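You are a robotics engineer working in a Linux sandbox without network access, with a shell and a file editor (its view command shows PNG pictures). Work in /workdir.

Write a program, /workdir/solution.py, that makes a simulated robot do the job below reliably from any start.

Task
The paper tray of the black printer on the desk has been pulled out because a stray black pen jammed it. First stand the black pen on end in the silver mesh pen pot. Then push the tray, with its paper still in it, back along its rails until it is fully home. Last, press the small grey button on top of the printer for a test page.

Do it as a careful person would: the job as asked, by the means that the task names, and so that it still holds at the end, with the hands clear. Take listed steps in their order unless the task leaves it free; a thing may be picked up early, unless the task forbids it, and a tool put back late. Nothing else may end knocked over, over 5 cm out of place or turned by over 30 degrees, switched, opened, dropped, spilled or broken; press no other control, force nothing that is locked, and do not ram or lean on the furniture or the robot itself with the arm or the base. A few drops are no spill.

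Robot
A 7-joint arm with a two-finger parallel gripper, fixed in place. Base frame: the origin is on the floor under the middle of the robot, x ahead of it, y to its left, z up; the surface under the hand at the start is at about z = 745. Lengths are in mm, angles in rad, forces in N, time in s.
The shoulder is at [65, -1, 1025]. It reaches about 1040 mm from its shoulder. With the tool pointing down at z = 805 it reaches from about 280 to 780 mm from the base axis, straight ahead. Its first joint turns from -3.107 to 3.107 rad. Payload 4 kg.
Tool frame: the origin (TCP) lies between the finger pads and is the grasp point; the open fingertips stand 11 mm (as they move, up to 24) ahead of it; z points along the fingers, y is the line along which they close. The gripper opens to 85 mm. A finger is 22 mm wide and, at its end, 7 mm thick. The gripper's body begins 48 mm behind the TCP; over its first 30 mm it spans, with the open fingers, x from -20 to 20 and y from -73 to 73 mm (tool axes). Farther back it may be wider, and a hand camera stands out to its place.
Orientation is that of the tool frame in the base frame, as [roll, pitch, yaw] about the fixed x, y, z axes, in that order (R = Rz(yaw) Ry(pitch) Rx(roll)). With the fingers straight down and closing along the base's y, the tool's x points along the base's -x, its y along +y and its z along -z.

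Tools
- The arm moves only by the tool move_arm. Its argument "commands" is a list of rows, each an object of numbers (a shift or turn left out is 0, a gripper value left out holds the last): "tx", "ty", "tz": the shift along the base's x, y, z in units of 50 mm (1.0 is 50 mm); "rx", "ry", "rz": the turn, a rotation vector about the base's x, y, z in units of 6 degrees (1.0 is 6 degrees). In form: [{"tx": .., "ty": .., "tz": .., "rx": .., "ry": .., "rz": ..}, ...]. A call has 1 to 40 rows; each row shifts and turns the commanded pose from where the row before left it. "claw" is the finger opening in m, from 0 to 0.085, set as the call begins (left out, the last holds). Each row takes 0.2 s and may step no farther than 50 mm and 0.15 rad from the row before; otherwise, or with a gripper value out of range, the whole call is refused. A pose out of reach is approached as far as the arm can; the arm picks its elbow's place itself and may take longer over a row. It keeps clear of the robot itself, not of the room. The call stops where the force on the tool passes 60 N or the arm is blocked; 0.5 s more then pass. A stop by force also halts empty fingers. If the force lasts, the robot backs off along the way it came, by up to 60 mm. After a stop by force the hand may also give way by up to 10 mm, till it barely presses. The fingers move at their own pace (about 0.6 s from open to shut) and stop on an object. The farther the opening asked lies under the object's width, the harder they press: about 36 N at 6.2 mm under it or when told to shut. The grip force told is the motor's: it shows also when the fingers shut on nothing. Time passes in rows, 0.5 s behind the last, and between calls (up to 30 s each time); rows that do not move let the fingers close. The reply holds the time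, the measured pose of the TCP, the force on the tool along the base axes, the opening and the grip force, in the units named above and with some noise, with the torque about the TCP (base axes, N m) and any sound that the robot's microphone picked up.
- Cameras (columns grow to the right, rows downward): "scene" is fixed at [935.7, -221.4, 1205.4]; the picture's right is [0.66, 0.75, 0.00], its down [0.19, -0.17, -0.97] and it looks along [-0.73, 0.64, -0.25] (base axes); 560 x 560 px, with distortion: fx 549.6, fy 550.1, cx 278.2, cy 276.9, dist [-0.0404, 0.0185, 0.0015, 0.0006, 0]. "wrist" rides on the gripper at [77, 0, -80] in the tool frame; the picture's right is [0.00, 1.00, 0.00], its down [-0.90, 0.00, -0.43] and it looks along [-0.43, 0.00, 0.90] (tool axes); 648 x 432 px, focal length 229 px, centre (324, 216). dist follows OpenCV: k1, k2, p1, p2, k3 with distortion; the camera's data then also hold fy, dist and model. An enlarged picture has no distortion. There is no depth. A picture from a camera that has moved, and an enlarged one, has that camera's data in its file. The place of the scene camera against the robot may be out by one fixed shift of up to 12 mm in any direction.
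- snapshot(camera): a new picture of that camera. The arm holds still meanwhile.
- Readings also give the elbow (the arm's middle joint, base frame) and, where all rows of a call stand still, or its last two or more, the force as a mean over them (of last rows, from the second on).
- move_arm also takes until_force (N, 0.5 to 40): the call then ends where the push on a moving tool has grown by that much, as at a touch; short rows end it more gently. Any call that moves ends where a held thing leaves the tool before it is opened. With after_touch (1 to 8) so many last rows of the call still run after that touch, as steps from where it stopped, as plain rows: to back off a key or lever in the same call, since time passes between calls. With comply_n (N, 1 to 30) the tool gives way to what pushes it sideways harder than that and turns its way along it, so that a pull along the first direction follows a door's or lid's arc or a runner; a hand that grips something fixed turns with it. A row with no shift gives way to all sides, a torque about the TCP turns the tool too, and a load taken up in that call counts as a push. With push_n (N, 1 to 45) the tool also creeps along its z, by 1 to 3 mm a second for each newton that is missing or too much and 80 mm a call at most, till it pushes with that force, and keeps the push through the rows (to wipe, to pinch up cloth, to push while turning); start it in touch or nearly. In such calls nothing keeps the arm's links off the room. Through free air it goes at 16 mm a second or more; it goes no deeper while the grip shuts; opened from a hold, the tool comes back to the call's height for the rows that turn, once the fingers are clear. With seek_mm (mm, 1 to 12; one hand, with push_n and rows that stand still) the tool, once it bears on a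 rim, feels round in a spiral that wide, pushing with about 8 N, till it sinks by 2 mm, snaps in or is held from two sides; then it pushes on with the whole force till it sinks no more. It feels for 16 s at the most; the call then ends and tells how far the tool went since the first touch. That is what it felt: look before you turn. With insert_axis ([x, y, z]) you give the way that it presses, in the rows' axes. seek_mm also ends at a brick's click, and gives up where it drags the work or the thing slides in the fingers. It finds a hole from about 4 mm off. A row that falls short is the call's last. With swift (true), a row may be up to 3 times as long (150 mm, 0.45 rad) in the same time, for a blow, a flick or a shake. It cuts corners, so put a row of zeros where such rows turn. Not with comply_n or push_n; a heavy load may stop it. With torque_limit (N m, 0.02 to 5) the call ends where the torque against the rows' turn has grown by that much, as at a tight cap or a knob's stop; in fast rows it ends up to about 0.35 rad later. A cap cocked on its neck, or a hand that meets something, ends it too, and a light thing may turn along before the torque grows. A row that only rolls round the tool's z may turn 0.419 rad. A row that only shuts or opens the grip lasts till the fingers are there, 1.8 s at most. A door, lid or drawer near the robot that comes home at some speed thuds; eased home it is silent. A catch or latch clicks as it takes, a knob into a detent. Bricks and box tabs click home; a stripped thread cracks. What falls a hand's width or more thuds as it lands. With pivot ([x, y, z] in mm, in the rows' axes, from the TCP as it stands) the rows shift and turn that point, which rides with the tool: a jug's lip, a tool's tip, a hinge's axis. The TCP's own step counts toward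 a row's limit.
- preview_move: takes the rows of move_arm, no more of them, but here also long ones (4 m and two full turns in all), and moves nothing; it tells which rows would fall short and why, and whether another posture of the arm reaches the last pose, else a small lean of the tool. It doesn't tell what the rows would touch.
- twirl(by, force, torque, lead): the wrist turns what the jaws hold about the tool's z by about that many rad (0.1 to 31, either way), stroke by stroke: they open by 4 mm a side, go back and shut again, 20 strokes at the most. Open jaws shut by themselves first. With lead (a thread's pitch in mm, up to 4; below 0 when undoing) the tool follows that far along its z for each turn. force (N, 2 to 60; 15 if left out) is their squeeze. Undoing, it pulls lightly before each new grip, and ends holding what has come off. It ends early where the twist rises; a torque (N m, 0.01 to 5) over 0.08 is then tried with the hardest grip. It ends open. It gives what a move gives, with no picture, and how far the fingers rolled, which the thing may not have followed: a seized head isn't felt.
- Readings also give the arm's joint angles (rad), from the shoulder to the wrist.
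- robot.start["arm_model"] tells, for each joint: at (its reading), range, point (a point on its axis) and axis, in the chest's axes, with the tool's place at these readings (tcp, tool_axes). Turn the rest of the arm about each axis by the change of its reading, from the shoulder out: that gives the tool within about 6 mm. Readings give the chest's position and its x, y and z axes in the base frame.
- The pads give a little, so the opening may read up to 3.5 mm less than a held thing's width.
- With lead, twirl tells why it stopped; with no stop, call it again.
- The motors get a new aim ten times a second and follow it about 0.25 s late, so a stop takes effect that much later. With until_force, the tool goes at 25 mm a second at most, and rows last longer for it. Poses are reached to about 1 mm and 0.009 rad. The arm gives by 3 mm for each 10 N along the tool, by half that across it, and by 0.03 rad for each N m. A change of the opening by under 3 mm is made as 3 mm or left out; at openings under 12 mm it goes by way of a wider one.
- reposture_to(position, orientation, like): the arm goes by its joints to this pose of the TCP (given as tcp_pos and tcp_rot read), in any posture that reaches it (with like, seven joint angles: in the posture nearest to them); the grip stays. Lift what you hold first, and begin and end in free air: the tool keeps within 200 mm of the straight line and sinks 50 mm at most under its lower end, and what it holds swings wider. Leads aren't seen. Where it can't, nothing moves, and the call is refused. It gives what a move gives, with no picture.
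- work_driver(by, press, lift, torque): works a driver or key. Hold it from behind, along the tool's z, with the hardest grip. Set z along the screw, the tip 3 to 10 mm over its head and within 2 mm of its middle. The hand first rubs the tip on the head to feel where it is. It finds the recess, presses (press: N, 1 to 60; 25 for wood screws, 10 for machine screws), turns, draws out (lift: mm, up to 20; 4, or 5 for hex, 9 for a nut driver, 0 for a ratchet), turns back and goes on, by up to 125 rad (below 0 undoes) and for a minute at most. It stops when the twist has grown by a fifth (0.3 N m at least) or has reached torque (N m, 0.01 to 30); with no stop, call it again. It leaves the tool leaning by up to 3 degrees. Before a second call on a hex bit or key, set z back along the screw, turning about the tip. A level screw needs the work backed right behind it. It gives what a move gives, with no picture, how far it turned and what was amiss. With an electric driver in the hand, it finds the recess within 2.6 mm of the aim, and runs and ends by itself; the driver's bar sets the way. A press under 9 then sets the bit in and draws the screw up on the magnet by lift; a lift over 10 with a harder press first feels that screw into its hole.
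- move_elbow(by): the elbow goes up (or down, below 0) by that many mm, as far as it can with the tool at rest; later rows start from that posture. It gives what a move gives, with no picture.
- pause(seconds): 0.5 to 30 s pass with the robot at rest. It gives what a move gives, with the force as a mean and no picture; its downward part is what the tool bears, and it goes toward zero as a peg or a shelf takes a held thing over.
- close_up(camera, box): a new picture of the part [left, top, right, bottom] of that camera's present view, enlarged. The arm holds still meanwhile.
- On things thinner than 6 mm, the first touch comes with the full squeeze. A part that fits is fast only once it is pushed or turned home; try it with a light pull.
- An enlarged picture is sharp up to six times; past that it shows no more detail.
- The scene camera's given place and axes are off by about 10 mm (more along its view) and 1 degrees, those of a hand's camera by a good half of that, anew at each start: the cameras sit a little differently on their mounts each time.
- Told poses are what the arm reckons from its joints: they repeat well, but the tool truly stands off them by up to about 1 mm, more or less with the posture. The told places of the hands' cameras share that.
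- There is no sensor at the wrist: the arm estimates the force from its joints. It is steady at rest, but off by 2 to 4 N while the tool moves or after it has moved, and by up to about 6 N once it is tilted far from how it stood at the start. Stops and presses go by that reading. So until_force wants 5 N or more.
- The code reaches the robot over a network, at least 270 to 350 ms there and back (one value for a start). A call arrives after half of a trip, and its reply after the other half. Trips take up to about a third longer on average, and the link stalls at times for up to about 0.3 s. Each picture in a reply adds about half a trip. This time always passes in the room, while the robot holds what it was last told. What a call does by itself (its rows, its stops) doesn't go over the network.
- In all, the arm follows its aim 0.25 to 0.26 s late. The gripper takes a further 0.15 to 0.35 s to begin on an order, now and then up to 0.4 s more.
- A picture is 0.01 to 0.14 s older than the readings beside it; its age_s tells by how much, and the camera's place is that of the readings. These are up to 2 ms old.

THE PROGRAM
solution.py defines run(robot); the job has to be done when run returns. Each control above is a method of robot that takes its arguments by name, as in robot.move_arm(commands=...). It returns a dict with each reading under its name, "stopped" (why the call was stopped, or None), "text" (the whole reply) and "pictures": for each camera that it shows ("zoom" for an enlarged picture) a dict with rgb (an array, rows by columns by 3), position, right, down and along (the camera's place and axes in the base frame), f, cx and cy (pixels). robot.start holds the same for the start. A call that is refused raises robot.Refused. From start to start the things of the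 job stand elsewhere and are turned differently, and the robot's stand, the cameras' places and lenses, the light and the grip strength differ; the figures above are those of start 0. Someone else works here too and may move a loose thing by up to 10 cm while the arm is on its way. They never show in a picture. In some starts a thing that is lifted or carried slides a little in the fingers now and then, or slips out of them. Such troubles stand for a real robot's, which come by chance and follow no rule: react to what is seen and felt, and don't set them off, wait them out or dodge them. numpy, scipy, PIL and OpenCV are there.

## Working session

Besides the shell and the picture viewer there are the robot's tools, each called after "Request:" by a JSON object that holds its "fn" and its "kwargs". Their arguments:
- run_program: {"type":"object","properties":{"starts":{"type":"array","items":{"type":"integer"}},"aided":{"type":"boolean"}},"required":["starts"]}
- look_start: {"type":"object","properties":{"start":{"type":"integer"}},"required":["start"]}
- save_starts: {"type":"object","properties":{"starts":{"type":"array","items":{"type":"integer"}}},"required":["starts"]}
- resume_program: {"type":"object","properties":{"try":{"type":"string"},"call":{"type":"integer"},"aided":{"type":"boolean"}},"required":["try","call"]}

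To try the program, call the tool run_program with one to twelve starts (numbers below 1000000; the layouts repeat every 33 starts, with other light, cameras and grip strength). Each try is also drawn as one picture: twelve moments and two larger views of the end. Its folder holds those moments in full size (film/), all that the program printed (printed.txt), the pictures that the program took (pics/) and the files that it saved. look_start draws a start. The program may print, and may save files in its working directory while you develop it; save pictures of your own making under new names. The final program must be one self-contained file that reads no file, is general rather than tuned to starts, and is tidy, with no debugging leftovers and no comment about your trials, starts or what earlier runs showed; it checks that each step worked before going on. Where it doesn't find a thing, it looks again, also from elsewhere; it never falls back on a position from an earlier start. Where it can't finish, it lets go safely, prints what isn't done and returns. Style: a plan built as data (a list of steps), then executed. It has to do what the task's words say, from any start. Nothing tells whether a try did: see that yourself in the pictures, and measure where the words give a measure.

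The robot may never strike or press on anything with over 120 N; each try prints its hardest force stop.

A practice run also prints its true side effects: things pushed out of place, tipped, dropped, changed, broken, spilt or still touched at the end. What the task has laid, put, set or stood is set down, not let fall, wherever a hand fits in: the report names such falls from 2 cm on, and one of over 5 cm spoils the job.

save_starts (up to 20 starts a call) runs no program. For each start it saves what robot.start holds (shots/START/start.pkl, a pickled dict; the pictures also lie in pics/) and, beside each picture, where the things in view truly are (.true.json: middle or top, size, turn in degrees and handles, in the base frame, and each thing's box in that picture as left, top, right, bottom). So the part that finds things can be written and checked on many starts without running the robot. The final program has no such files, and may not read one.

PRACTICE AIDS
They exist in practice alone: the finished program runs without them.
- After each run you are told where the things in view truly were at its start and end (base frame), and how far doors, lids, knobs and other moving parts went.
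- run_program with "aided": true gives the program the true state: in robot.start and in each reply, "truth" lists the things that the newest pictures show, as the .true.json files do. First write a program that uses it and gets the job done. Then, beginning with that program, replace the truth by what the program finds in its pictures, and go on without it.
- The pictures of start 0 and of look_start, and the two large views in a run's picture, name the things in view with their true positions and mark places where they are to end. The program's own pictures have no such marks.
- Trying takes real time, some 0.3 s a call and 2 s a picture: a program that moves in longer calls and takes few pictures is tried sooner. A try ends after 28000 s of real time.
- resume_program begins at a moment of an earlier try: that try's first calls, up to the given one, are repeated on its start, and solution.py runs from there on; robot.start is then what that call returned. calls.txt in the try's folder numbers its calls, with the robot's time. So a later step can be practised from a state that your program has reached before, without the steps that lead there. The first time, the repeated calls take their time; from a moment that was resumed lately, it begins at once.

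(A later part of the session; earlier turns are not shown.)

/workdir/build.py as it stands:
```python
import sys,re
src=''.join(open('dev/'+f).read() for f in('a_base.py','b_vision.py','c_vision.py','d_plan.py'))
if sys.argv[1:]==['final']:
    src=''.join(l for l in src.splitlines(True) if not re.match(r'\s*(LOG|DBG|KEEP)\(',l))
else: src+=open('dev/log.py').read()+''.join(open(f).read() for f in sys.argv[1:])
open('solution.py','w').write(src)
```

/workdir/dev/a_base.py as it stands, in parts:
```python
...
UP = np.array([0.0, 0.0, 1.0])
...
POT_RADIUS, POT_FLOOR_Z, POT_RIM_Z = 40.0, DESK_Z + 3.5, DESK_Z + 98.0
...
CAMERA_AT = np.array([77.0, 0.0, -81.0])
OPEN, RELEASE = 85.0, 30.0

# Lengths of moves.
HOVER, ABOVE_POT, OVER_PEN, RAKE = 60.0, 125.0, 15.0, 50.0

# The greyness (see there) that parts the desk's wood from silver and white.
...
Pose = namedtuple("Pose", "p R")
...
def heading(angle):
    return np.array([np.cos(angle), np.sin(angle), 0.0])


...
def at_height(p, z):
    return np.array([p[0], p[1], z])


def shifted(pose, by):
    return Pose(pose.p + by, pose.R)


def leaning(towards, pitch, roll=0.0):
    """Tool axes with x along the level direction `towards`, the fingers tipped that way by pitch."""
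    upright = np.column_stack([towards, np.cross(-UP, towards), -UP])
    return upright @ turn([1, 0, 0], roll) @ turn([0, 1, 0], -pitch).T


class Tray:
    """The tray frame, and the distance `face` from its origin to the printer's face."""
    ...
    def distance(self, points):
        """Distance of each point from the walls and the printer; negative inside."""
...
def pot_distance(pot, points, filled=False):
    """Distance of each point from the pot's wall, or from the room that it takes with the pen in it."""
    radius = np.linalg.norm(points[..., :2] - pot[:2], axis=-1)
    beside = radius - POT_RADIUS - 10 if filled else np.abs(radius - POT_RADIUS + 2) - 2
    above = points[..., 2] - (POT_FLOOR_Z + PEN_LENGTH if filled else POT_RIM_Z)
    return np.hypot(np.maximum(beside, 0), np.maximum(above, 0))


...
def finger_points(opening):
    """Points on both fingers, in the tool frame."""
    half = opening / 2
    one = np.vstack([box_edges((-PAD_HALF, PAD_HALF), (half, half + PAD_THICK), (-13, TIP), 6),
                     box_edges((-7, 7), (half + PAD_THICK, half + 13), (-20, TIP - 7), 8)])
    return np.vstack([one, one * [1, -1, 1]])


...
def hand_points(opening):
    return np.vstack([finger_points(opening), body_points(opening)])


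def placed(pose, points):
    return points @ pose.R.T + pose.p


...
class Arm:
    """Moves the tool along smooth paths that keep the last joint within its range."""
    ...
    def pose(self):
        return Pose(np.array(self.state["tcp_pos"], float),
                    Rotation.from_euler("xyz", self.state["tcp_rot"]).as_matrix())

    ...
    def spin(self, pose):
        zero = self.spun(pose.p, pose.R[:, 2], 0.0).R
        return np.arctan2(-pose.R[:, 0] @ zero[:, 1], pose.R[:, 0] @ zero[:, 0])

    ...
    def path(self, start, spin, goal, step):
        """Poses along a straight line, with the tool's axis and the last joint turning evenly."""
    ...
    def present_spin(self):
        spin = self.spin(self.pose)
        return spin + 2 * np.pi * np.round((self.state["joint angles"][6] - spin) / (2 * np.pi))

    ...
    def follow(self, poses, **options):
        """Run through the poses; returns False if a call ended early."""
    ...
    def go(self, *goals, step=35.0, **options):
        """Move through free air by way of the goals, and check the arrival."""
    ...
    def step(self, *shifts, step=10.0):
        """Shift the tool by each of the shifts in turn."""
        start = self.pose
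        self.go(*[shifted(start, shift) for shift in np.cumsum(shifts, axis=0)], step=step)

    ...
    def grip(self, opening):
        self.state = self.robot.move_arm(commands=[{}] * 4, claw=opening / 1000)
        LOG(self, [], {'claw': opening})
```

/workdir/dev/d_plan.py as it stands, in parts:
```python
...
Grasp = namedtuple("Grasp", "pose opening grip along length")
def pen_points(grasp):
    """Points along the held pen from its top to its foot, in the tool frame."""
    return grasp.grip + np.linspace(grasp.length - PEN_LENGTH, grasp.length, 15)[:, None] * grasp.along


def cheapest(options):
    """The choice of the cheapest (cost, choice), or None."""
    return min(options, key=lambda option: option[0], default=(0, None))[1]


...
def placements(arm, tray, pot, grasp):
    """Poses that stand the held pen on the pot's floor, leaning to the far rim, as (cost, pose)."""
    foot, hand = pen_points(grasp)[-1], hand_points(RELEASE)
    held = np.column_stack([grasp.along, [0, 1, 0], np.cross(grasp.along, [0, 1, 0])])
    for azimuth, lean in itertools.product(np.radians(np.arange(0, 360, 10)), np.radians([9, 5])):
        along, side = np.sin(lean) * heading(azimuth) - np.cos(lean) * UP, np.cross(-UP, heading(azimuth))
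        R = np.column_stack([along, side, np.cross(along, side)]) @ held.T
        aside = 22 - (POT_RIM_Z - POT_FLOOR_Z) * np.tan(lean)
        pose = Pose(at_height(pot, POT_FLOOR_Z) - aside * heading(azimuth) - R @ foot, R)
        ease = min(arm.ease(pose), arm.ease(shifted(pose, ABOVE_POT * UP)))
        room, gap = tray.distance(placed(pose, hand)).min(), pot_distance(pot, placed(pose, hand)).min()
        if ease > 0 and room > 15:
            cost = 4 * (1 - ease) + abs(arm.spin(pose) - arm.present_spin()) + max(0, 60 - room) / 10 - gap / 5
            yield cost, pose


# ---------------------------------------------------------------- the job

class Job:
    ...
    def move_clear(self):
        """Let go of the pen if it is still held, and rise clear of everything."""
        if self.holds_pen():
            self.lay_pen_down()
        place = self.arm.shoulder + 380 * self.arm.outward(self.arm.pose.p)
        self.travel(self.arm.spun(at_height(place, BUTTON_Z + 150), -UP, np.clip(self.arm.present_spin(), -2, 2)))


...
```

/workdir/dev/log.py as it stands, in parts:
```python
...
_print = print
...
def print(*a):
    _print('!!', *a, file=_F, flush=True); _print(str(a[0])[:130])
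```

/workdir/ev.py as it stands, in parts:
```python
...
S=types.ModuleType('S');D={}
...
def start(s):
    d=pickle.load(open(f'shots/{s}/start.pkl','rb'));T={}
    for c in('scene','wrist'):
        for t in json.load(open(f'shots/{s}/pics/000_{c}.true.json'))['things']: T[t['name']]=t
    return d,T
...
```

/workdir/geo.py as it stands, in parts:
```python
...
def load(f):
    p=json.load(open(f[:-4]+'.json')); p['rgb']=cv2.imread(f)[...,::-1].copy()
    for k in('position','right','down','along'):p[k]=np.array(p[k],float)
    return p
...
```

```bash
cd /workdir && cat dev/b_vision.py dev/c_vision.py
```

```text
# ---------------------------------------------------------------- pictures

class Picture:
    """A picture with its camera. `mount` is the camera's shift and turn off its told place."""

    def __init__(self, data, mount=None, hand=None, opening=OPEN):
        self.data, self.hand, self.opening = data, hand, opening
        self.rgb = np.asarray(data["rgb"], np.float32)
        self.level = np.percentile(self.rgb.max(axis=2), 90)
        self.remount(np.zeros(6) if mount is None else mount)
        self.free = np.full(self.rgb.shape[:2], 255, np.uint8)
        if hand is not None:
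            self.hide_hand()

    def remount(self, mount):
        told = np.column_stack([self.data[key] for key in ("right", "down", "along")])
        self.position = self.data["position"] + told @ mount[:3]
        self.axes = told @ Rotation.from_rotvec(mount[3:]).as_matrix()

    def hide_hand(self):
        half = self.opening / 2
        tip = TIP - 13 * (self.opening / OPEN) ** 3
        parts = [box_edges((-13, 13), (half - 1.5, half + 15), (-24, tip + 2), 50),
                 np.vstack([box_edges((-22, 22), (half - 1.5, half + 32), (-42, tip - 38), 50),
                            box_edges((-22, 22), (8, 76), (-75, -60), 80)])]
        for part, side in itertools.product(parts, (1, -1)):
            corners = self.pixels(placed(self.hand, part * [1, side, 1]))
            cv2.fillConvexPoly(self.free, cv2.convexHull(corners.astype(np.int32)), 0)
        self.free[-self.free.shape[0] // 10:] = 0

    def pixels(self, points):
        seen = (np.asarray(points, float) - self.position) @ self.axes
        depth = np.maximum(seen[..., 2], 1.0)
        x, y = np.clip(seen[..., 0] / depth, -9, 9), np.clip(seen[..., 1] / depth, -9, 9)
        if "dist" in self.data:
            k1, k2, p1, p2, k3 = self.data["dist"]
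            r = np.minimum(x * x + y * y, 1.0)
            gain = 1 + r * (k1 + r * (k2 + r * k3))
            x, y = (x * gain + 2 * p1 * x * y + p2 * (r + 2 * x * x),
                    y * gain + 2 * p2 * x * y + p1 * (r + 2 * y * y))
        f = self.data["f"]
        return np.stack([f * x + self.data["cx"], self.data.get("fy", f) * y + self.data["cy"]], -1) - 0.5

    def sample(self, points):
        """Colours at a two-dimensional array of points, and where these are in view."""
        where = self.pixels(points).astype(np.float32)
        return (cv2.remap(self.rgb, where, None, cv2.INTER_LINEAR),
                cv2.remap(self.free, where, None, cv2.INTER_LINEAR) > 250)

    def rays(self, points):
        """Directions to the points in the camera's own axes."""
        return unit((points - self.position) @ self.axes)

    def hits(self, rays, z):
        """Where rays in the camera's axes meet the height z."""
        directions = rays @ self.axes.T
        return self.position + directions * ((z - self.position[2]) / directions[..., 2])[..., None]


def grid(origin, a, b, a_values, b_values):
    """Points origin + i a + j b, with i along the columns and j along the rows."""
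    return origin + np.asarray(a_values)[None, :, None] * a + np.asarray(b_values)[:, None, None] * b


def level_map(picture, centre, z, half, step):
    """The picture laid onto the height z: points, colours, and where they are in view."""
    values = np.arange(-half, half + step / 2, step)
    points = grid(at_height(centre, z), heading(0), heading(np.pi / 2), values, values)
    return (points, *picture.sample(points))


def disc(radius):
    return cv2.getStructuringElement(cv2.MORPH_ELLIPSE, (2 * radius + 1, 2 * radius + 1))


def is_white(picture, rgb):
    brightest = rgb.max(axis=-1)
    return (rgb.min(axis=-1) > 0.7 * brightest) & (brightest > 0.45 * picture.level)


def is_dark(picture, rgb):
    return rgb.max(axis=-1) < 0.42 * picture.level


def papers(picture, centre, half, step):
    """White patches with a dark frame at the height of the tray's paper: (score, outline), best first."""
    points, rgb, seen = level_map(picture, centre, PAPER_Z, half, step)
    white = cv2.morphologyEx((is_white(picture, rgb) & seen).astype(np.uint8), cv2.MORPH_OPEN, disc(int(6 / step)))
    dark = cv2.dilate((is_dark(picture, rgb) & seen).astype(np.uint8), disc(int(np.ceil(6 / step))))
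    found = []
    for contour in cv2.findContours(white, cv2.RETR_EXTERNAL, cv2.CHAIN_APPROX_NONE)[0]:
        hull = cv2.convexHull(contour)
        area, length = cv2.contourArea(hull) * step ** 2, max(cv2.minAreaRect(hull)[1]) * step
        if not 9000 < area < 70000 or length > 330:
            continue
        columns, rows = contour[:, 0].T
        open_view = cv2.erode(seen.astype(np.uint8), disc(2))[rows, columns] > 0
        framed = dark[rows, columns][open_view].sum() / max(open_view.sum(), 0.6 * len(rows))
        if framed > 0.6:
            found.append((framed * min(1.0, area / 30000), points[hull[:, 0, 1], hull[:, 0, 0]]))
    return sorted(found, key=lambda item: -item[0])


def rough_tray(picture, centre):
    """The tray from one picture that shows all its paper, or None."""
    for _, outline in papers(picture, centre, 330, 2.0):
        (x, y), size, degrees = cv2.minAreaRect(outline[:, :2].astype(np.float32))
        options = []
        for quarter in range(4):
            inward = heading(np.radians(degrees + 90 * quarter))
            depth, width = size if quarter % 2 == 0 else size[::-1]
            beyond = grid(np.array([x, y, PAPER_Z]), inward, np.cross(inward, UP),
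                          depth / 2 + np.arange(45, 100, 5), np.arange(-100, 101, 5))
            rgb, seen = picture.sample(beyond)
            darkness = (is_dark(picture, rgb) & seen).sum() / max(seen.sum(), 60)
            front = np.array([x, y, 0]) - inward * depth / 2
            lintel = picture.hits(picture.rays(at_height(front + inward * depth, PAPER_Z)), SLOT_Z)
            if abs(width - 2 * PAPER_HALF) < 20:
                yaw = np.radians(degrees + 90 * quarter - 90)
                options.append((darkness, Tray(front[0], front[1], yaw, (lintel - front) @ inward)))
        options.sort(key=lambda item: -item[0])
        if options and options[0][0] > 0.85 and all(other[0] < options[0][0] - 0.15 for other in options[1:]):
            return options[0][1]
    return None


def tray_edges(tray):
    """The paper's edges and the lintel above it, as (axis across the edge, sign outward, place, height)."""
    return [(0, -1, -PAPER_HALF, PAPER_Z), (0, 1, PAPER_HALF, PAPER_Z), (1, -1, 0.0, PAPER_Z), (1, 1, tray.face, SLOT_Z)]


def edge_rays(picture, tray, search):
    """For each of the tray's edges, rays to where the paper ends in the picture."""
    camera, found = tray.local(picture.position), []
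    offsets = np.arange(-search, search, 0.25)
    for axis, sign, place, z in tray_edges(tray):
        along = np.arange(15, tray.face - 30, 6.0) if axis == 0 else np.arange(-80, 81, 5.0)
        across = np.eye(3)[axis]
        points = tray.world(grid(place * across + z * UP, sign * across, np.eye(3)[1 - axis], offsets, along))
        rgb, seen = picture.sample(points)
        rays = []
        hidden = sign * (camera[axis] - place) > 15
        for line, profile, visible in zip(points, rgb[..., 2], seen):
            drop = np.convolve(profile, np.r_[-np.ones(6), np.ones(6)] / 6, "valid")
            at = int(np.argmax(drop)) + 6
            bright, dark = profile[max(at - 14, 0):at - 5].mean(), profile[at + 5:at + 14].mean()
            if hidden or not visible.all() or not 12 < at < len(profile) - 12 or dark > 0.45 * bright or bright < 0.25 * picture.level:
                continue
            share = np.clip((profile[at - 10:at + 10] - dark) / (bright - dark), 0, 1).sum()
            rays.append(picture.rays(line[at - 10] + (share - 0.5) * (line[1] - line[0])))
        found.append(np.array(rays).reshape(-1, 3))
    return found


def fit_tray(pictures, tray):
    """The tray and the hand camera's mount that suit all the pictures best, or None."""
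    mount = np.zeros(6)
    spread = np.array([4.0, 4.0, 7.0, 0.009, 0.009, 0.009])
    for search in (18, 8):
        rays = [edge_rays(picture, tray, search) for picture in pictures]

        def misfit(values):
            trial, errors = Tray(*values[:4]), [values[4:] / spread]
            for picture, edges in zip(pictures, rays):
                picture.remount(values[4:])
                for (axis, _, place, z), edge in zip(tray_edges(trial), edges):
                    errors.append(trial.local(picture.hits(edge, z))[:, axis] - place)
            return np.concatenate(errors)

        if min(sum(len(edges[k]) for edges in rays) for k in range(4)) < 20:
            return None
        values = least_squares(misfit, np.r_[tray.values, mount], loss="soft_l1", f_scale=0.7,
                               x_scale=np.r_[1, 1, 0.005, 1, spread / 4]).x
        error = np.median(np.abs(misfit(values)[6:]))
        tray, mount = Tray(*values[:4]), values[4:]
    DBG(error=error, n=[[len(e) for e in edges] for edges in rays])
    return (tray, mount) if error < 1.0 else None


Pen = namedtuple("Pen", "centre axis floor")


def darkness_map(rgb, usable, shaded, step):
    """From 0 to 1: how much darker than its surroundings each point of a narrow thing is.

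    What is not usable counts as bright surroundings, except where it is shaded.
    """
    value = rgb.max(axis=-1)
    value = np.where(usable | shaded, value, np.percentile(value[usable], 70)).astype(np.float32)
    ground = cv2.morphologyEx(cv2.blur(value, (3, 3)), cv2.MORPH_CLOSE, disc(int(13 / step)))
    return (np.clip((0.75 - value / np.maximum(ground, 1)) / 0.4, 0, 1) * usable).astype(np.float32)


def fit_barrel(spots, dark, part):
    """Middle and direction of the bar that best covers the dark spots of one part."""
    middle = spots[part].mean(axis=0)
    axis = np.linalg.svd(spots[part] - middle, full_matrices=False)[2][0]
    near = np.abs((spots - middle) @ [-axis[1], axis[0]]) < 22
    near &= np.abs((spots - middle) @ axis) < BARREL_LENGTH
    spots, gain = spots[near], dark[near] - 0.5

    def place(values):
        angle = np.arctan2(axis[1], axis[0]) + values[2] / 60
        return middle + values[0] * axis + values[1] * np.array([-axis[1], axis[0]]), heading(angle)[:2]

    def loss(values):
        centre, along = place(values)
        length, width = np.abs((spots - centre) @ along), np.abs((spots - centre) @ [-along[1], along[0]])
        cover = np.clip((BARREL_LENGTH / 2 - length) / 3 + 0.5, 0, 1) * np.clip((PEN_RADIUS - width) / 2 + 0.5, 0, 1)
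        return -cover @ gain + 0.002 * values[0] ** 2

    first = min(([slide, side, 0.0] for slide in range(-40, 41, 5) for side in (-3, 0, 3)), key=loss)
    simplex = first + np.vstack([np.zeros(3), np.diag([4.0, 1.5, 1.5])])
    return place(minimize(loss, first, method="Nelder-Mead", options={"initial_simplex": simplex, "xatol": 0.05}).x)


def lying_pen(picture, tray, floor, centre, half):
    """The pen lying on the paper or on the desk (by the floor's height) near centre, or None."""
    on_paper = floor == PAPER_Z
    step = 1.0 if half < 200 else 1.5
    points, rgb, usable = level_map(picture, centre, floor + PEN_RADIUS, half, step)
    usable &= ~tray.hides(picture.position, points, 1.0 if on_paper else 3.5)
    under = tray.local(picture.hits(picture.rays(points), floor))
    if on_paper:
        usable &= (np.abs(under[..., 0]) < PAPER_HALF - 1.5) & (under[..., 1] > 1.5)
    else:
        broad_dark = cv2.morphologyEx(is_dark(picture, rgb).astype(np.uint8), cv2.MORPH_OPEN, disc(int(13 / step)))
        usable &= (under[..., 1] < tray.face + 20) & (cv2.dilate(broad_dark, disc(int(6 / step))) == 0)
    if usable.sum() < 2000:
        return None
    in_slot = (under[..., 1] > tray.face - 10) & (np.abs(under[..., 0]) < PAPER_HALF - 1.5)
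    raw = darkness_map(rgb, usable, in_slot, step)
    dark = cv2.morphologyEx(raw, cv2.MORPH_CLOSE, disc(int(2 / step)))
    solid = cv2.morphologyEx((dark > 0.5).astype(np.uint8), cv2.MORPH_OPEN, disc(1))
    count, labels, stats, _ = cv2.connectedComponentsWithStats(cv2.dilate(solid, disc(int(3 / step))))
    spots, colours, best = points[usable][:, :2], rgb[usable], None
    for label in range(1, count):
        part = ((labels == label) & (solid > 0))[usable]
        if not 180 < part.sum() * step ** 2 < 2400 or np.hypot(*stats[label, 2:4]) * step > 190:
            continue
        middle, axis = fit_barrel(spots, dark[usable], part)
        length, side = np.abs((spots - middle) @ axis), (spots - middle) @ [-axis[1], axis[0]]
        inside = (length < BARREL_LENGTH / 2 - 2) & (np.abs(side) < PEN_RADIUS - 1)
        flanks = (length < PEN_LENGTH / 2) & (np.abs(np.abs(side) - 16) < 8)
        if not inside.any() or not flanks.any():
            continue
        shown = inside.sum() * step ** 2 / ((BARREL_LENGTH - 4) * (2 * PEN_RADIUS - 2))
        fill = raw[usable][inside].mean()
        around = colours[flanks]
        if on_paper:
            alone = np.mean(around.max(axis=-1) > 1.6 * np.median(colours[inside].max(axis=-1))) > 0.8
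        else:
            wood = wood_on_both(picture, around[side[flanks] < 0], around[side[flanks] > 0])
            alone = wood * step ** 2 > 0.55 * 32 * PEN_LENGTH
        DBG(pen=(round(shown, 2), round(float(fill), 2), alone))
        if alone and shown > (0.25 if on_paper else 0.45) and fill > 0.62 and (best is None or shown * fill > best[0]):
            best = shown * fill, Pen(at_height(middle, floor + PEN_RADIUS), at_height(axis, 0), floor)


def greyness(picture, rgb):
    """The share of blue, which is low on wood and high on silver and white."""
    return rgb[..., 2] / (rgb[..., 0] + 0.15 * picture.level)


def wood_on_both(picture, left, right):
    """How many of two sets of colours are wood; 0 unless it is of the same hue in both."""
    woods = [rgb[(greyness(picture, rgb) < WOOD_GREY) & ~is_dark(picture, rgb)] for rgb in (left, right)]
    if min(map(len, woods)) == 0:
        return 0
    hues = [np.median(wood[:, 1] / wood[:, 0]) for wood in woods]
    DBG(hue=abs(hues[0] - hues[1]))
    return sum(map(len, woods)) if abs(hues[0] - hues[1]) < 0.05 else 0


def grey_map(picture, centre, z, half, step):
    """Points at the height z and their greyness, which is NaN where they are dark or out of view."""
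    points, rgb, seen = level_map(picture, centre, z, half, step)
    return points, np.where(seen & ~is_dark(picture, rgb), greyness(picture, rgb), np.nan).astype(np.float32)


def ring_mean(values, seen, inner, outer, step):
    """Around each map point: the mean of the values seen in a ring, and the share of it that is seen."""
    reach = np.arange(-int(outer / step) - 1, int(outer / step) + 2) * step
    radius = np.hypot(*np.meshgrid(reach, reach))
    ring = ((radius >= inner) & (radius <= outer)).astype(np.float32)
    share = cv2.filter2D(seen.astype(np.float32), -1, ring / ring.sum(), borderType=cv2.BORDER_CONSTANT)
    total = cv2.filter2D(values * seen, -1, ring / ring.sum(), borderType=cv2.BORDER_CONSTANT)
    return total / np.maximum(share, 0.05), share


def pot_in(picture, centre, half, least=0.6):
    """The middle of the pot within half of centre, from its silver rim and floor, or None."""
    step = 1.0 if half < 200 else 2.0
    points, grey = grey_map(picture, centre, POT_RIM_Z - 2, half + 50, step)
    rim = cv2.dilate(np.nan_to_num(grey), disc(1)) + 0 * grey
    votes, count = np.zeros((2, *grey.shape), np.float32)
    for spoke in circle(np.zeros(3), 0, [1 / step])[0, :, 1::-1]:
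        on, beside = (np.roll(values, -np.rint(radius * spoke).astype(int), (0, 1))
                      for values, radius in ((rim, POT_RADIUS - 2), (grey, POT_RADIUS + 4)))
        votes += np.nan_to_num(np.clip((on - beside - 0.04) / 0.1, 0, 1)) * (beside < WOOD_GREY)
        count += np.isfinite(on - beside)
    score = cv2.GaussianBlur(votes / np.maximum(count, 30), (0, 0), 1.0)
    _, floor = grey_map(picture, centre, POT_FLOOR_Z, half + 50, step)
    floor, share = ring_mean(np.nan_to_num(floor), np.isfinite(floor), 0, POT_RADIUS - 12, step)
    score[((share > 0.3) & (floor < WOOD_GREY - 0.1)) | (np.linalg.norm((points - centre)[..., :2], axis=-1) > half)] = 0
    best = np.unravel_index(np.argmax(score), score.shape)
    DBG(pot=score[best], potmap=(points, score))
    return at_height(points[best], DESK_Z) if score[best] > least else None


def circle(centre, z, radii):
    angles = np.linspace(0, 2 * np.pi, 48, endpoint=False)
    spokes = np.column_stack([np.cos(angles), np.sin(angles), 0 * angles])
    return at_height(centre, z) + np.asarray(radii, float)[:, None, None] * spokes


def pen_stands(picture, pot):
    """Whether a dark line leans from the pot's floor over its rim."""
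    feet = np.vstack([circle(pot, POT_FLOOR_Z, [8, 16, 24, 31])[:, ::3].reshape(-1, 3), at_height(pot, POT_FLOOR_Z)])
    rests = circle(pot, POT_RIM_Z, [0, 15, 26, 31, 34]).reshape(-1, 3)
    along = unit(rests[None] - feet[:, None])[:, :, None]
    lines = (feet[:, None, None] + along * np.linspace(40, 122, 20)[:, None]).reshape(-1, 20, 3)
    rgb, seen = picture.sample(lines)
    around, _ = picture.sample(circle(pot, POT_RIM_Z, [45, 55]))
    dark = seen & (rgb.max(axis=-1) < 0.55 * np.median(around.max(axis=-1)))
    DBG(stands=dark.mean(axis=1).max())
    return dark.mean(axis=1).max() > 0.7


def pen_has_shifted(picture, foot, along):
    """Whether the background shows where the held pen's barrel should be, near its foot (tool frame)."""
    places, sides = np.arange(-60.0, -25), np.arange(-22, 22.1, 0.5)
    rgb, seen = picture.sample(placed(picture.hand, grid(foot, np.eye(3)[1], along, sides, places)))
    value = rgb.max(axis=-1)
    flank = np.median(value[:, np.abs(sides) > 12], axis=1)
    clear = seen.all(axis=1) & (flank > 0.35 * picture.level)
    width = (value < 0.6 * flank[:, None])[:, np.abs(sides) < 12].sum(axis=1) * 0.5
    DBG(missing=np.sum(clear & (width < 1.5)), clear=clear.mean(), width=np.percentile(width, 12))
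    return np.sum(clear & (width < 1.5)) > 4


def button_in(picture, expected):
    """The middle of the round grey button near its expected place, or None."""
    points, rgb, seen = level_map(picture, expected, BUTTON_Z, 45, 0.5)
    value = rgb.mean(axis=-1)
    value = np.minimum(value, np.percentile(value, 96.5))
    inside, share = ring_mean(value, seen, 0, BUTTON_RADIUS, 0.5)
    around, _ = ring_mean(value, seen, BUTTON_RADIUS + 1, BUTTON_RADIUS + 6, 0.5)
    near = np.linalg.norm(points - expected, axis=-1) < 18
    contrast = np.where(near & (share > 0.95), inside - around, 0)
    best = np.unravel_index(np.argmax(contrast), contrast.shape)
    DBG(button=contrast[best] / inside[best])
    return points[best] if contrast[best] > 0.3 * inside[best] > 0 else None


def tray_lamp_lit(picture, tray, button):
    """Whether the orange lamp behind the button, which tells of an open tray, is lit."""
    rgb, _ = picture.sample(grid(at_height(button, PILLAR_Z), tray.right, tray.inward,
                                 np.arange(-12, 13), np.arange(22, 80)))
    DBG(lamp=np.mean(rgb[..., 0] > 215))
    return np.mean(rgb[..., 0] > 215) > 0.012


def page_printed(picture, tray):
    """Whether a white page lies in the printer's output bin."""
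    rgb, seen = picture.sample(tray.world(grid(BODY_Z * UP, np.eye(3)[0], np.eye(3)[1],
                                               np.arange(-70, 71, 2), tray.face + np.arange(30, 160, 2))))
    return seen.sum() > 500 and np.mean(is_white(picture, rgb)[seen]) > 0.4
```

```bash
cd /workdir && cat dev/log.py dev/x_rel.py sm.py lg.sh shots.py; sed -n 35,60p runs/015_start12/calls.txt
```

```text
import pickle, sys, traceback
SHOTS = []
_F = open('log.txt', 'w')
_print = print
_D = {}
def DBG(**k):
    k.pop('potmap', None); _D.update(k)
def LOG(arm, rows=None, options=None):
    if isinstance(arm, str):
        _print('#', arm, {k: (np.round(v, 2).tolist() if k != 'n' else v) for k, v in _D.items()} or '', file=_F, flush=True); _D.clear(); return
    s = arm.state
    extra = {k: str(s[k])[:90] for k in ('stopped', 'heard') if s.get(k)}
    _print(f"  t={s['time']} n={len(rows)} {options} p={s['tcp_pos']} F={s['ft_force']} w={s['width']} g={s['finger_force']} q={np.round(s['joint angles'],2).tolist()} ez={s['elbow'][2]:.0f} {extra or ''}", file=_F, flush=True)
def KEEP(job, reply=None):
    arm = job.arm
    if reply is None and 'truth' not in arm.robot.start: return
    reply = reply or arm.robot.snapshot(camera='wrist')
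    name = '_'.join(f.name for f in traceback.extract_stack()[-4:-1] if f.name not in ('look', 'view', 'run'))
    pic = dict(reply['pictures']['wrist'])
    pic['rgb'] = cv2.imencode('.png', pic['rgb'])[1]
    SHOTS.append(dict(name=name, pic=pic, pose=tuple(arm.pose), width=arm.width, truth=reply.get('truth'), mount=job.mount, tray=job.tray and job.tray.values, pot=job.pot, grasp=job.grasp and tuple(job.grasp)[1:]))
    o = f'@ {len(SHOTS) - 1} {name} w={arm.width}'
    for t in reply.get('truth') or []:
        if t['name'] == 'pen':
            o += f" pen {t['centre']} {t['yaw']} {t['tilt']}"
            if job.grasp:
                g = job.grasp; c = (t['centre'] - arm.pose.p) @ arm.pose.R - g.grip - (g.length - 71) * g.along
                o += f" inhand along {c @ g.along:.1f} side {c[1]:.1f} out {c @ np.cross(g.along, [0, 1, 0]):.1f} tilt exp {np.degrees(np.arcsin(-(arm.pose.R @ g.along)[2])):.0f}"
        if t['name'] == 'pen pot': o += f" pot {t['centre']}"
    _print(o, file=_F, flush=True)
    pickle.dump(SHOTS, open('shots.pkl', 'wb'))
def print(*a):
    _print('!!', *a, file=_F, flush=True); _print(str(a[0])[:130])

def run(robot):
    arm = Arm.__new__(Arm); arm.robot = robot; arm.state = robot.start
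    out = []
    def pen(tag):
        r = robot.snapshot(camera='wrist')
        t = next(t for t in r['truth'] if t['name'] == 'pen')
        out.append(f"{tag} w{arm.width} {t['centre']} {t['yaw']} {t['tilt']}")
    pen('held')
    arm.follow([shifted(arm.pose, 1.5 * UP)]); pen('eased')
    arm.grip(RELEASE); pen('open')
    robot.pause(seconds=2); pen('paused')
    arm.step(20 * UP - 40 * arm.pose.R[:, 2], step=15); pen('back')
    robot.pause(seconds=5); pen('paused')
    _print(' | '.join(out))
# one-line summary per run
import sys,re,os,numpy as np
for r in sys.argv[1:]:
    if not os.path.exists(r+'/log.txt'): print(r,'no log');continue
    L=open(r+'/log.txt').read()
    g=lambda p:re.findall(p,L)
    j=lambda p:','.join(g(p))
    E=[]
    for m in g(r'q=(\[[^]]*\])'):
        q=eval(m);E.append(np.linalg.norm(np.maximum([60+421*np.sin(q[1])*np.cos(q[0])-55,60-421*np.sin(q[1])*np.sin(q[0]),1480-1025-421*np.cos(q[1])],0))-46)
    print(r[5:],'t',g(r't=(\S+)')[-1],'off',j(r'# off (\S+)'),'ab',j(r'# above (\S+)'),'w',j(r"'claw': 0\} .* w=(\S+)"),'pot',j(r"# entered .* (\S+ \{'pot': ....)").replace("{'pot': ",''),'left',j(r'# left (\S+)'),'st',j(r"'stands': ([\d.]{1,4})"),'home',j(r'# reached (\S+)'),'rake',len(g('# rake')),'settle',j(r"'settle': ([-\d.]+)"),'mast %.0f'%min(E),'blk' if 'blocked' in L else '')
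# short log: lg.sh run [from] [to]
sed -E 's/ q=\[[^]]*\]//; s/np\.float64//g; s/array//g; s/([0-9]\.[0-9]{2})[0-9]+/\1/g; s/; the commanded.*//; s/the force on the tool changed by as much as was asked/force/; s/ ez=[0-9]+//' $1/log.txt | grep -v "^# travel 865.0 0 " | awk -v a="${2:-== find the pen $}" -v b="${3:-== push}" '$0~a{p=1} $0~b{p=0} p' | cut -c1-170
import pickle,sys,cv2,glob
from mont import mont
def shots(run):
    S=pickle.load(open(run+'/shots.pkl','rb'))
    for s in S: s['pic']['rgb']=cv2.imdecode(s['pic']['rgb'],1)
    return S
if __name__=='__main__':
    cols,w,names=int(sys.argv[1]),int(sys.argv[2]),sys.argv[3].split(',')
    ims=[]
    for r in sys.argv[4:]:
        for k,s in enumerate(shots(r)):
            if names==['all'] or s['name'] in names or str(k) in names:
                i=s['pic']['rgb'].copy();cv2.putText(i,r.split('/')[-1]+' %d '%k+s['name'],(5,22),0,.7,(255,0,0),2);ims.append(i)
    mont(ims,cols,'my/a.png',w or None)
35 78.8 s move_arm
36 81.1 s move_arm
37 87.8 s move_arm
38 88.8 s move_arm
39 89.2 s snapshot
40 92.7 s move_arm
41 93.1 s snapshot
42 97.0 s move_arm
43 102.7 s move_arm
44 103.0 s snapshot
45 104.3 s move_arm
46 106.4 s move_arm
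47 109.3 s move_arm
48 113.2 s move_arm
49 113.5 s snapshot
50 119.1 s move_arm
51 128.0 s move_arm
52 129.8 s move_arm
53 136.3 s move_arm
54 137.8 s move_arm
55 138.8 s move_arm
56 145.7 s move_arm
57 146.1 s snapshot
58 148.7 s move_arm
59 150.2 s move_arm
60 151.6 s move_arm
```

```bash
cd /workdir && python build.py dev/x_rel.py && bash lg.sh runs/015_start12 "== stand" "== push" | cut -c1-200
```

```text
# == stand the pen on the pot's floor 
  t=92.7 n=12 {'until_force': 7} p=[398.1, 204.5, 950.1] F=[1.2, -0.6, 1.3] w=12.0 g=35.1 
@ 12 lower_pen w=12.0 pen [393.0, 216.0, 894.0] -54.0 99 inhand along 3.6 side -1.3 out -0.1 tilt exp 81 pot [400.0, 200.0, 794.0]
# entered True pot [399.10 200.79 745.        ] 1.4 {'pot': 0.76}
  t=97.0 n=14 {'until_force': 7} p=[398.4, 204.8, 895.9] F=[-0.1, -0.4, 2.3] w=12.0 g=34.7 
  t=102.7 n=40 {'until_force': 5} p=[397.9, 205.2, 875.8] F=[1.1, 0.4, 1.4] w=12.0 g=34.7 {'stopped': 'stopped in row 24: force
# left 4.7 
@ 13 <module>_lower_pen w=12.0 pen [394.0, 216.0, 819.0] -53.0 100 inhand along 4.4 side -2.1 out -1.0 tilt exp 81 pot [400.0, 200.0, 794.0]
# == let go of the pen 
  t=104.3 n=1 {} p=[398.4, 204.9, 876.8] F=[0.5, 0.2, 0.2] w=12.0 g=34.9 
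  t=106.4 n=0 {'claw': 30.0} p=[398.5, 204.6, 877.1] F=[0.9, -0.3, 1.0] w=30.0 g=0.1 
  t=109.3 n=10 {} p=[412.6, 179.7, 1015.9] F=[2.9, 2.2, 1.8] w=30.0 g=0.0 
  t=113.2 n=15 {} p=[338.7, 200.5, 985.1] F=[0.8, 0.7, 1.3] w=30.0 g=0.2 
@ 14 look_into_pot w=30.0 pen [394.0, 199.0, 808.0] -35.0 87 pot [400.0, 200.0, 794.0]
# pot [399.10 199.79 745.        ] {'pot': 0.98}
```

Request:
{"fn": "resume_program", "kwargs": {"try": "015_start12", "call": 44, "aided": true}}

```text
start 12: the program crashed; ended at 112 s after 7 calls; force stops 0; side effects: none; picture: runs/016_start12/film.png
truly, at the start (base frame, mm): pen middle [447.0, 517.0, 787.0], turned -40.0 degrees; pen pot middle [400.0, 200.0, 794.0], turned 90.0 degrees; laser printer paper tray middle [440.0, 571.0, 774.0], slid to 220.0 (shut 0.0, open 246.0); laser printer print button middle [283.0, 725.0, 964.0], slid to -0.0 (shut 0.0, open 3.0)
truly, at the end (base frame, mm): pen middle [393.0, 198.0, 808.0], turned -33.0 degrees; pen pot middle [400.0, 200.0, 794.0], turned 90.0 degrees; laser printer paper tray middle [440.0, 571.0, 774.0], slid to 220.1 (shut 0.0, open 246.0); laser printer print button middle [283.0, 725.0, 964.0], slid to -0.0 (shut 0.0, open 3.0); price list middle [425.0, -175.0, 750.0], turned 95.0 degrees; stack of paper middle [440.0, 621.0, 776.0], turned 0.0 degrees
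truly, parts that move: laser printer paper tray slides from 0 (shut) to 246 (open) mm: 220 at the start, 220 to 220.1 on the way, 220.1 at the end; laser printer print button slides from 0 (shut) to 3 (open) mm: -0 at the start, -0 to -0 on the way, -0 at the end; stapler arm turns from 0 (shut) to 9 (open) degrees: -0 at the start, -0 to -0 on the way, -0 at the end
Traceback (most recent call last):
  File "solution.py", line 1230, in run
    arm.step(20 * UP - 40 * arm.pose.R[:, 2], step=15); pen('back')
    ~~~~~~~~^^^^^^^^^^^^^^^^^^^^^^^^^^^^^^^^^^^^^^^^^^
  File "solution.py", line 309, in step
    self.go(*[shifted(start, shift) for shift in np.cumsum(shifts, axis=0)], step=step)
    ~~~~~~~^^^^^^^^^^^^^^^^^^^^^^^^^^^^^^^^^^^^^^^^^^^^^^^^^^^^^^^^^^^^^^^^^^^^^^^^^^^^
  File "solution.py", line 299, in go
    if not self.follow(self.route(goals, step), **options):
                       ~~~~~~~~~~^^^^^^^^^^^^^
  File "solution.py", line 291, in route
    poses, start, spin = [], self.pose, self.present_spin()
                                        ~~~~~~~~~~~~~~~~~^^
  File "solution.py", line 260, in present_spin
    spin = self.spin(self.pose)
  File "solution.py", line 225, in spin
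    zero = self.spun(pose.p, pose.R[:, 2], 0.0).R
           ~~~~~~~~~^^^^^^^^^^^^^^^^^^^^^^^^^^^
  File "solution.py", line 220, in spun
    forearm, _ = self.forearm(p, z)
                 ~~~~~~~~~~~~^^^^^^
  File "solution.py", line 212, in forearm
    span = p - self.hand * z - self.shoulder
               ^^^^^^^^^
AttributeError: 'Arm' object has no attribute 'hand'
```

```bash
cd /workdir && python - <<'E'
import pickle,numpy as np
s=pickle.load(open('shots/12/start.pkl','rb'))
m=s['arm_model']; print(s['chest position'],{k:np.round(v,1).tolist() for k,v in m.items() if k in('point','tcp')})
open('dev/x_model.py','w').write(f"""
MODEL = {{'arm_model': {{'point': {np.array(m['point']).tolist()}, 'tcp': {np.array(m['tcp']).tolist()}}}, 'chest position': {list(s['chest position'])}}}
def resumed(robot):
    for k, v in MODEL.items(): robot.start.setdefault(k, v)
""")
E
cat > dev/x_rel.py <<'E'

def run(robot):
    resumed(robot); arm = Arm(robot)
    out = []
    def pen(tag):
        r = robot.snapshot(camera='wrist')
        t = next(t for t in r['truth'] if t['name'] == 'pen')
        out.append(f"{tag} w{arm.width} {t['centre']} {t['yaw']} {t['tilt']}")
    pen('held')
    arm.follow([shifted(arm.pose, 1.5 * UP)]); pen('eased')
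    arm.grip(RELEASE); pen('open')
    robot.pause(seconds=2); pen('paused')
    arm.step(20 * UP - 40 * arm.pose.R[:, 2], step=15); pen('back')
    robot.pause(seconds=5); pen('paused')
    _print(' | '.join(out))
E
python build.py dev/x_model.py dev/x_rel.py
```

```text
[0.1, 0.0, 1024.9] {'point': [[60.0, 0.0, -128.4], [65.1, -1.6, 0.0], [77.7, 17.8, 209.2], [78.2, 40.9, 418.4], [131.9, 239.5, 452.4], [162.1, 339.6, 469.6], [161.9, 339.5, 302.2]], 'tcp': [161.9, 339.5, 160.1]}
```

Request:
{"fn": "resume_program", "kwargs": {"try": "015_start12", "call": 44, "aided": true}}

```text
start 12: the program ran to its end; ended at 120 s after 11 calls; force stops 0; side effects: none; picture: runs/017_start12/film.png
truly, at the start (base frame, mm): pen middle [447.0, 517.0, 787.0], turned -40.0 degrees; pen pot middle [400.0, 200.0, 794.0], turned 90.0 degrees; laser printer paper tray middle [440.0, 571.0, 774.0], slid to 220.0 (shut 0.0, open 246.0); laser printer print button middle [283.0, 725.0, 964.0], slid to -0.0 (shut 0.0, open 3.0)
truly, at the end (base frame, mm): pen middle [393.0, 198.0, 808.0], turned -33.0 degrees; pen pot middle [400.0, 200.0, 794.0], turned 90.0 degrees; laser printer paper tray middle [440.0, 571.0, 774.0], slid to 220.1 (shut 0.0, open 246.0); laser printer print button middle [283.0, 725.0, 964.0], slid to -0.0 (shut 0.0, open 3.0); price list middle [425.0, -175.0, 750.0], turned 95.0 degrees
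truly, parts that move: laser printer paper tray slides from 0 (shut) to 246 (open) mm: 220 at the start, 220 to 220.1 on the way, 220.1 at the end; laser printer print button slides from 0 (shut) to 3 (open) mm: -0 at the start, -0 to -0 on the way, -0 at the end
held w12.0 [393.0, 216.0, 819.0] -53.0 100 | eased w12.0 [393.0, 216.0, 820.0] -53.0 100 | open w30.0 [393.0, 198.0, 808.0] -33.0 61 | paused w30.0 [393.0, 198.0, 808.0] -33.0 61 | back w30.0 [393.0, 198.0, 808.0] -33.0 61 | paused w30.0 [393.0, 198.0, 808.0] -33.0 61
```

```bash
cd /workdir && python - <<'E'
import re
p='dev/d_plan.py'; s=open(p).read()
s=s.replace("np.radians([9, 5])","np.radians([6, 4])").replace("aside = 22 - (POT_RIM_Z","aside = POT_RADIUS - 12 - (POT_RIM_Z")
s=s.replace("self.arm.shoulder + 380 * self.arm.outward","self.arm.shoulder + 470 * self.arm.outward")
open(p,'w').write(s)
E
python build.py && cat t10.py | head -40; python - <<'E'
import sys; sys.path.insert(0,'/workdir')
import os; os.chdir('/tmp')
import pickle, numpy as np, solution as S
class R: start=pickle.load(open('/workdir/shots/12/start.pkl','rb'))
arm=S.Arm(R); tray=S.Tray(440,471,0,200); pot=np.array([400,200,745.])
for pitch,offset in [(35, 45), (25, 45), (45, 45), (15, 45), (35, 38), (25, 38), (45, 38), (35, 30), (45, 30)]:
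    along=np.array([1.,0,0]); Rm=S.leaning(along,np.radians(pitch)); grip=np.zeros(3); p=grip-Rm@S.CORNER
    fingers=S.finger_points(28); p=p+np.array([0,0,-4.5-(p+fingers@Rm.T)[:,2].min()])
    g=S.Grasp(S.Pose(p,Rm),28,(grip-p)@Rm,along@Rm,offset+71)
    pose=S.cheapest(S.placements(arm,tray,pot,g))
    print(pitch,offset,'gap %.1f'%S.pot_distance(pot,S.placed(pose,S.hand_points(30))).min(),'lean %.1f'%np.degrees(np.arccos(-(pose.R@g.along)[2])))
E
```

```text
# planner coverage for pens on the desk and on the paper
from ev import *
class R: pass
rng=np.random.default_rng(0)
for s in (0,1,4,5,6,18):
    d,T=start(s);t=truetray(s);r=R();r.start=d;j=S.Job(r);j.tray=t;j.pot=np.array(T['pen pot']['centre'])
    o=dict(g=0,r=0,n=0);bad=[]
    while sum(o.values())<40:
        c=t.world([rng.uniform(-165,170),rng.uniform(-400,-40),750]);a=S.heading(rng.uniform(0,np.pi))
        pts=c+np.linspace(-71,71,15)[:,None]*a
        if t.distance(pts).min()<6 or np.linalg.norm((pts-j.pot)[:,:2],axis=1).min()<46: continue
        pen=S.Pen(c,a,745.)
        if next(S.grasps(j.arm,j.clearance,pen),None): o['g']+=1
        elif next(S.rakes(j.arm,j.clearance,pen,t.world([0,-140,0])),None): o['r']+=1
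        else: o['n']+=1;bad.append((t.local(c)[:2].round().tolist(),round(np.linalg.norm((c-j.arm.shoulder)[:2]))))
    print(s,o,bad,flush=True)
35 45 gap 7.2 lean 6.0
25 45 gap 4.3 lean 4.0
45 45 gap 10.2 lean 6.0
15 45 gap 1.3 lean 6.0
35 38 gap 4.2 lean 6.0
25 38 gap 2.4 lean 6.0
45 38 gap 6.3 lean 6.0
35 30 gap 1.7 lean 4.0
45 30 gap 2.3 lean 4.0
```

```bash
cd /tmp && python - <<'E'
import sys; sys.path.insert(0,'/workdir')
import pickle, numpy as np, solution as S
pot=np.array([400,200,745.])
for pitch,offset in [(35, 45), (25, 45), (45, 45), (15, 45), (35, 38), (25, 38), (45, 38), (35, 30), (45, 30)]:
    along=np.array([1.,0,0]); Rm=S.leaning(along,np.radians(pitch)); grip=np.zeros(3); p=grip-Rm@S.CORNER
    fingers=S.finger_points(28); p=p+np.array([0,0,-4.5-(p+fingers@Rm.T)[:,2].min()])
    g=S.Grasp(S.Pose(p,Rm),28,(grip-p)@Rm,along@Rm,offset+71)
    foot=S.pen_points(g)[-1]; held=np.column_stack([g.along,[0,1,0],np.cross(g.along,[0,1,0])])
    o=f'{pitch} {offset}: '
    for rim,lean in((22,9),(28,6),(28,9),(26,6),(26,7)):
        lean=np.radians(lean); al=np.sin(lean)*S.heading(0)-np.cos(lean)*S.UP; side=np.cross(-S.UP,S.heading(0))
        R=np.column_stack([al,side,np.cross(al,side)])@held.T
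        pose=S.Pose(S.at_height(pot,S.POT_FLOOR_Z)-(rim-94.5*np.tan(lean))*S.heading(0)-R@foot,R)
        H=S.hand_points(30); d=S.pot_distance(pot,S.placed(pose,H)); k=d.argmin()
        o+=f' {d[k]:.1f} {H[k].round().astype(int).tolist()}'
    print(o)
E
```

```text
35 45:  10.4 [11, 22, 24] 7.2 [11, 22, 24] 7.0 [11, 22, 24] 8.3 [11, 22, 24] 8.3 [11, 22, 24]
25 45:  8.1 [11, 22, 24] 4.2 [11, 22, 24] 4.1 [11, 22, 24] 5.6 [11, 22, 24] 5.5 [11, 22, 24]
45 45:  12.8 [11, 22, 24] 10.2 [11, 22, 24] 10.0 [11, 22, 24] 11.2 [11, 22, 24] 11.1 [11, 22, 24]
15 45:  5.8 [11, 22, 24] 1.3 [11, 22, 24] 1.4 [11, 22, 24] 2.9 [11, 22, 24] 2.9 [11, 22, 24]
35 38:  7.3 [0, 22, 24] 4.2 [6, 22, 24] 4.2 [6, 22, 24] 5.6 [6, 22, 24] 5.6 [6, 22, 24]
25 38:  5.5 [7, 28, 17] 2.4 [6, 22, 24] 2.5 [6, 22, 24] 3.8 [7, 28, 17] 3.8 [7, 28, 17]
45 38:  8.8 [0, 22, 24] 6.3 [6, 22, 24] 6.1 [6, 22, 24] 7.5 [6, 22, 24] 7.4 [0, 22, 24]
35 30:  3.9 [-6, 22, 24] 1.3 [-6, 22, 24] 0.6 [-6, 22, 24] 1.5 [-6, 22, 24] 1.4 [-6, 22, 24]
45 30:  4.5 [-6, 22, 24] 2.0 [-6, 22, 24] 1.3 [-6, 22, 24] 2.4 [-6, 22, 24] 2.2 [-6, 22, 24]
```

```bash
cd /workdir && python - <<'E'
p='dev/d_plan.py'; s=open(p).read()
old=s[s.index("    for azimuth, lean in itertools.product(np.radians(np.arange(0, 360, 10))"):s.index("# ---------------------------------------------------------------- the job")]
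new='''    for azimuth, from_rim in itertools.product(np.radians(np.arange(0, 360, 10)), (12, 15, 18)):
        along, side = np.sin(LEAN) * heading(azimuth) - np.cos(LEAN) * UP, np.cross(-UP, heading(azimuth))
        R = np.column_stack([along, side, np.cross(along, side)]) @ held.T
        aside = POT_RADIUS - from_rim - (POT_RIM_Z - POT_FLOOR_Z) * np.tan(LEAN)
        pose = Pose(at_height(pot, POT_FLOOR_Z) - aside * heading(azimuth) - R @ foot, R)
        ease = min(arm.ease(pose), arm.ease(shifted(pose, ABOVE_POT * UP)))
        room, gap = tray.distance(placed(pose, hand)).min(), pot_distance(pot, placed(pose, hand)).min()
        if ease > 0 and room > 15:
            cost = (4 * (1 - ease) + abs(arm.spin(pose) - arm.present_spin()) + from_rim / 10
                    + max(0, 60 - room) / 10 + max(0, 6 - gap))
            yield cost, pose


'''
s=s.replace(old,new); open(p,'w').write(s)
p='dev/a_base.py'; s=open(p).read()
s=s.replace("OPEN, RELEASE = 85.0, 30.0","OPEN, RELEASE = 85.0, 28.0")
s=s.replace('''# Lengths of moves.
HOVER, ABOVE_POT, OVER_PEN, RAKE = 60.0, 125.0, 15.0, 50.0
''','''# Lengths of moves, and the lean with which the pen is let go.
HOVER, ABOVE_POT, OVER_PEN, RAKE = 60.0, 125.0, 15.0, 50.0
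LEAN = np.radians(6)
''')
open(p,'w').write(s)
E
python build.py
```

```text
(no output)
```

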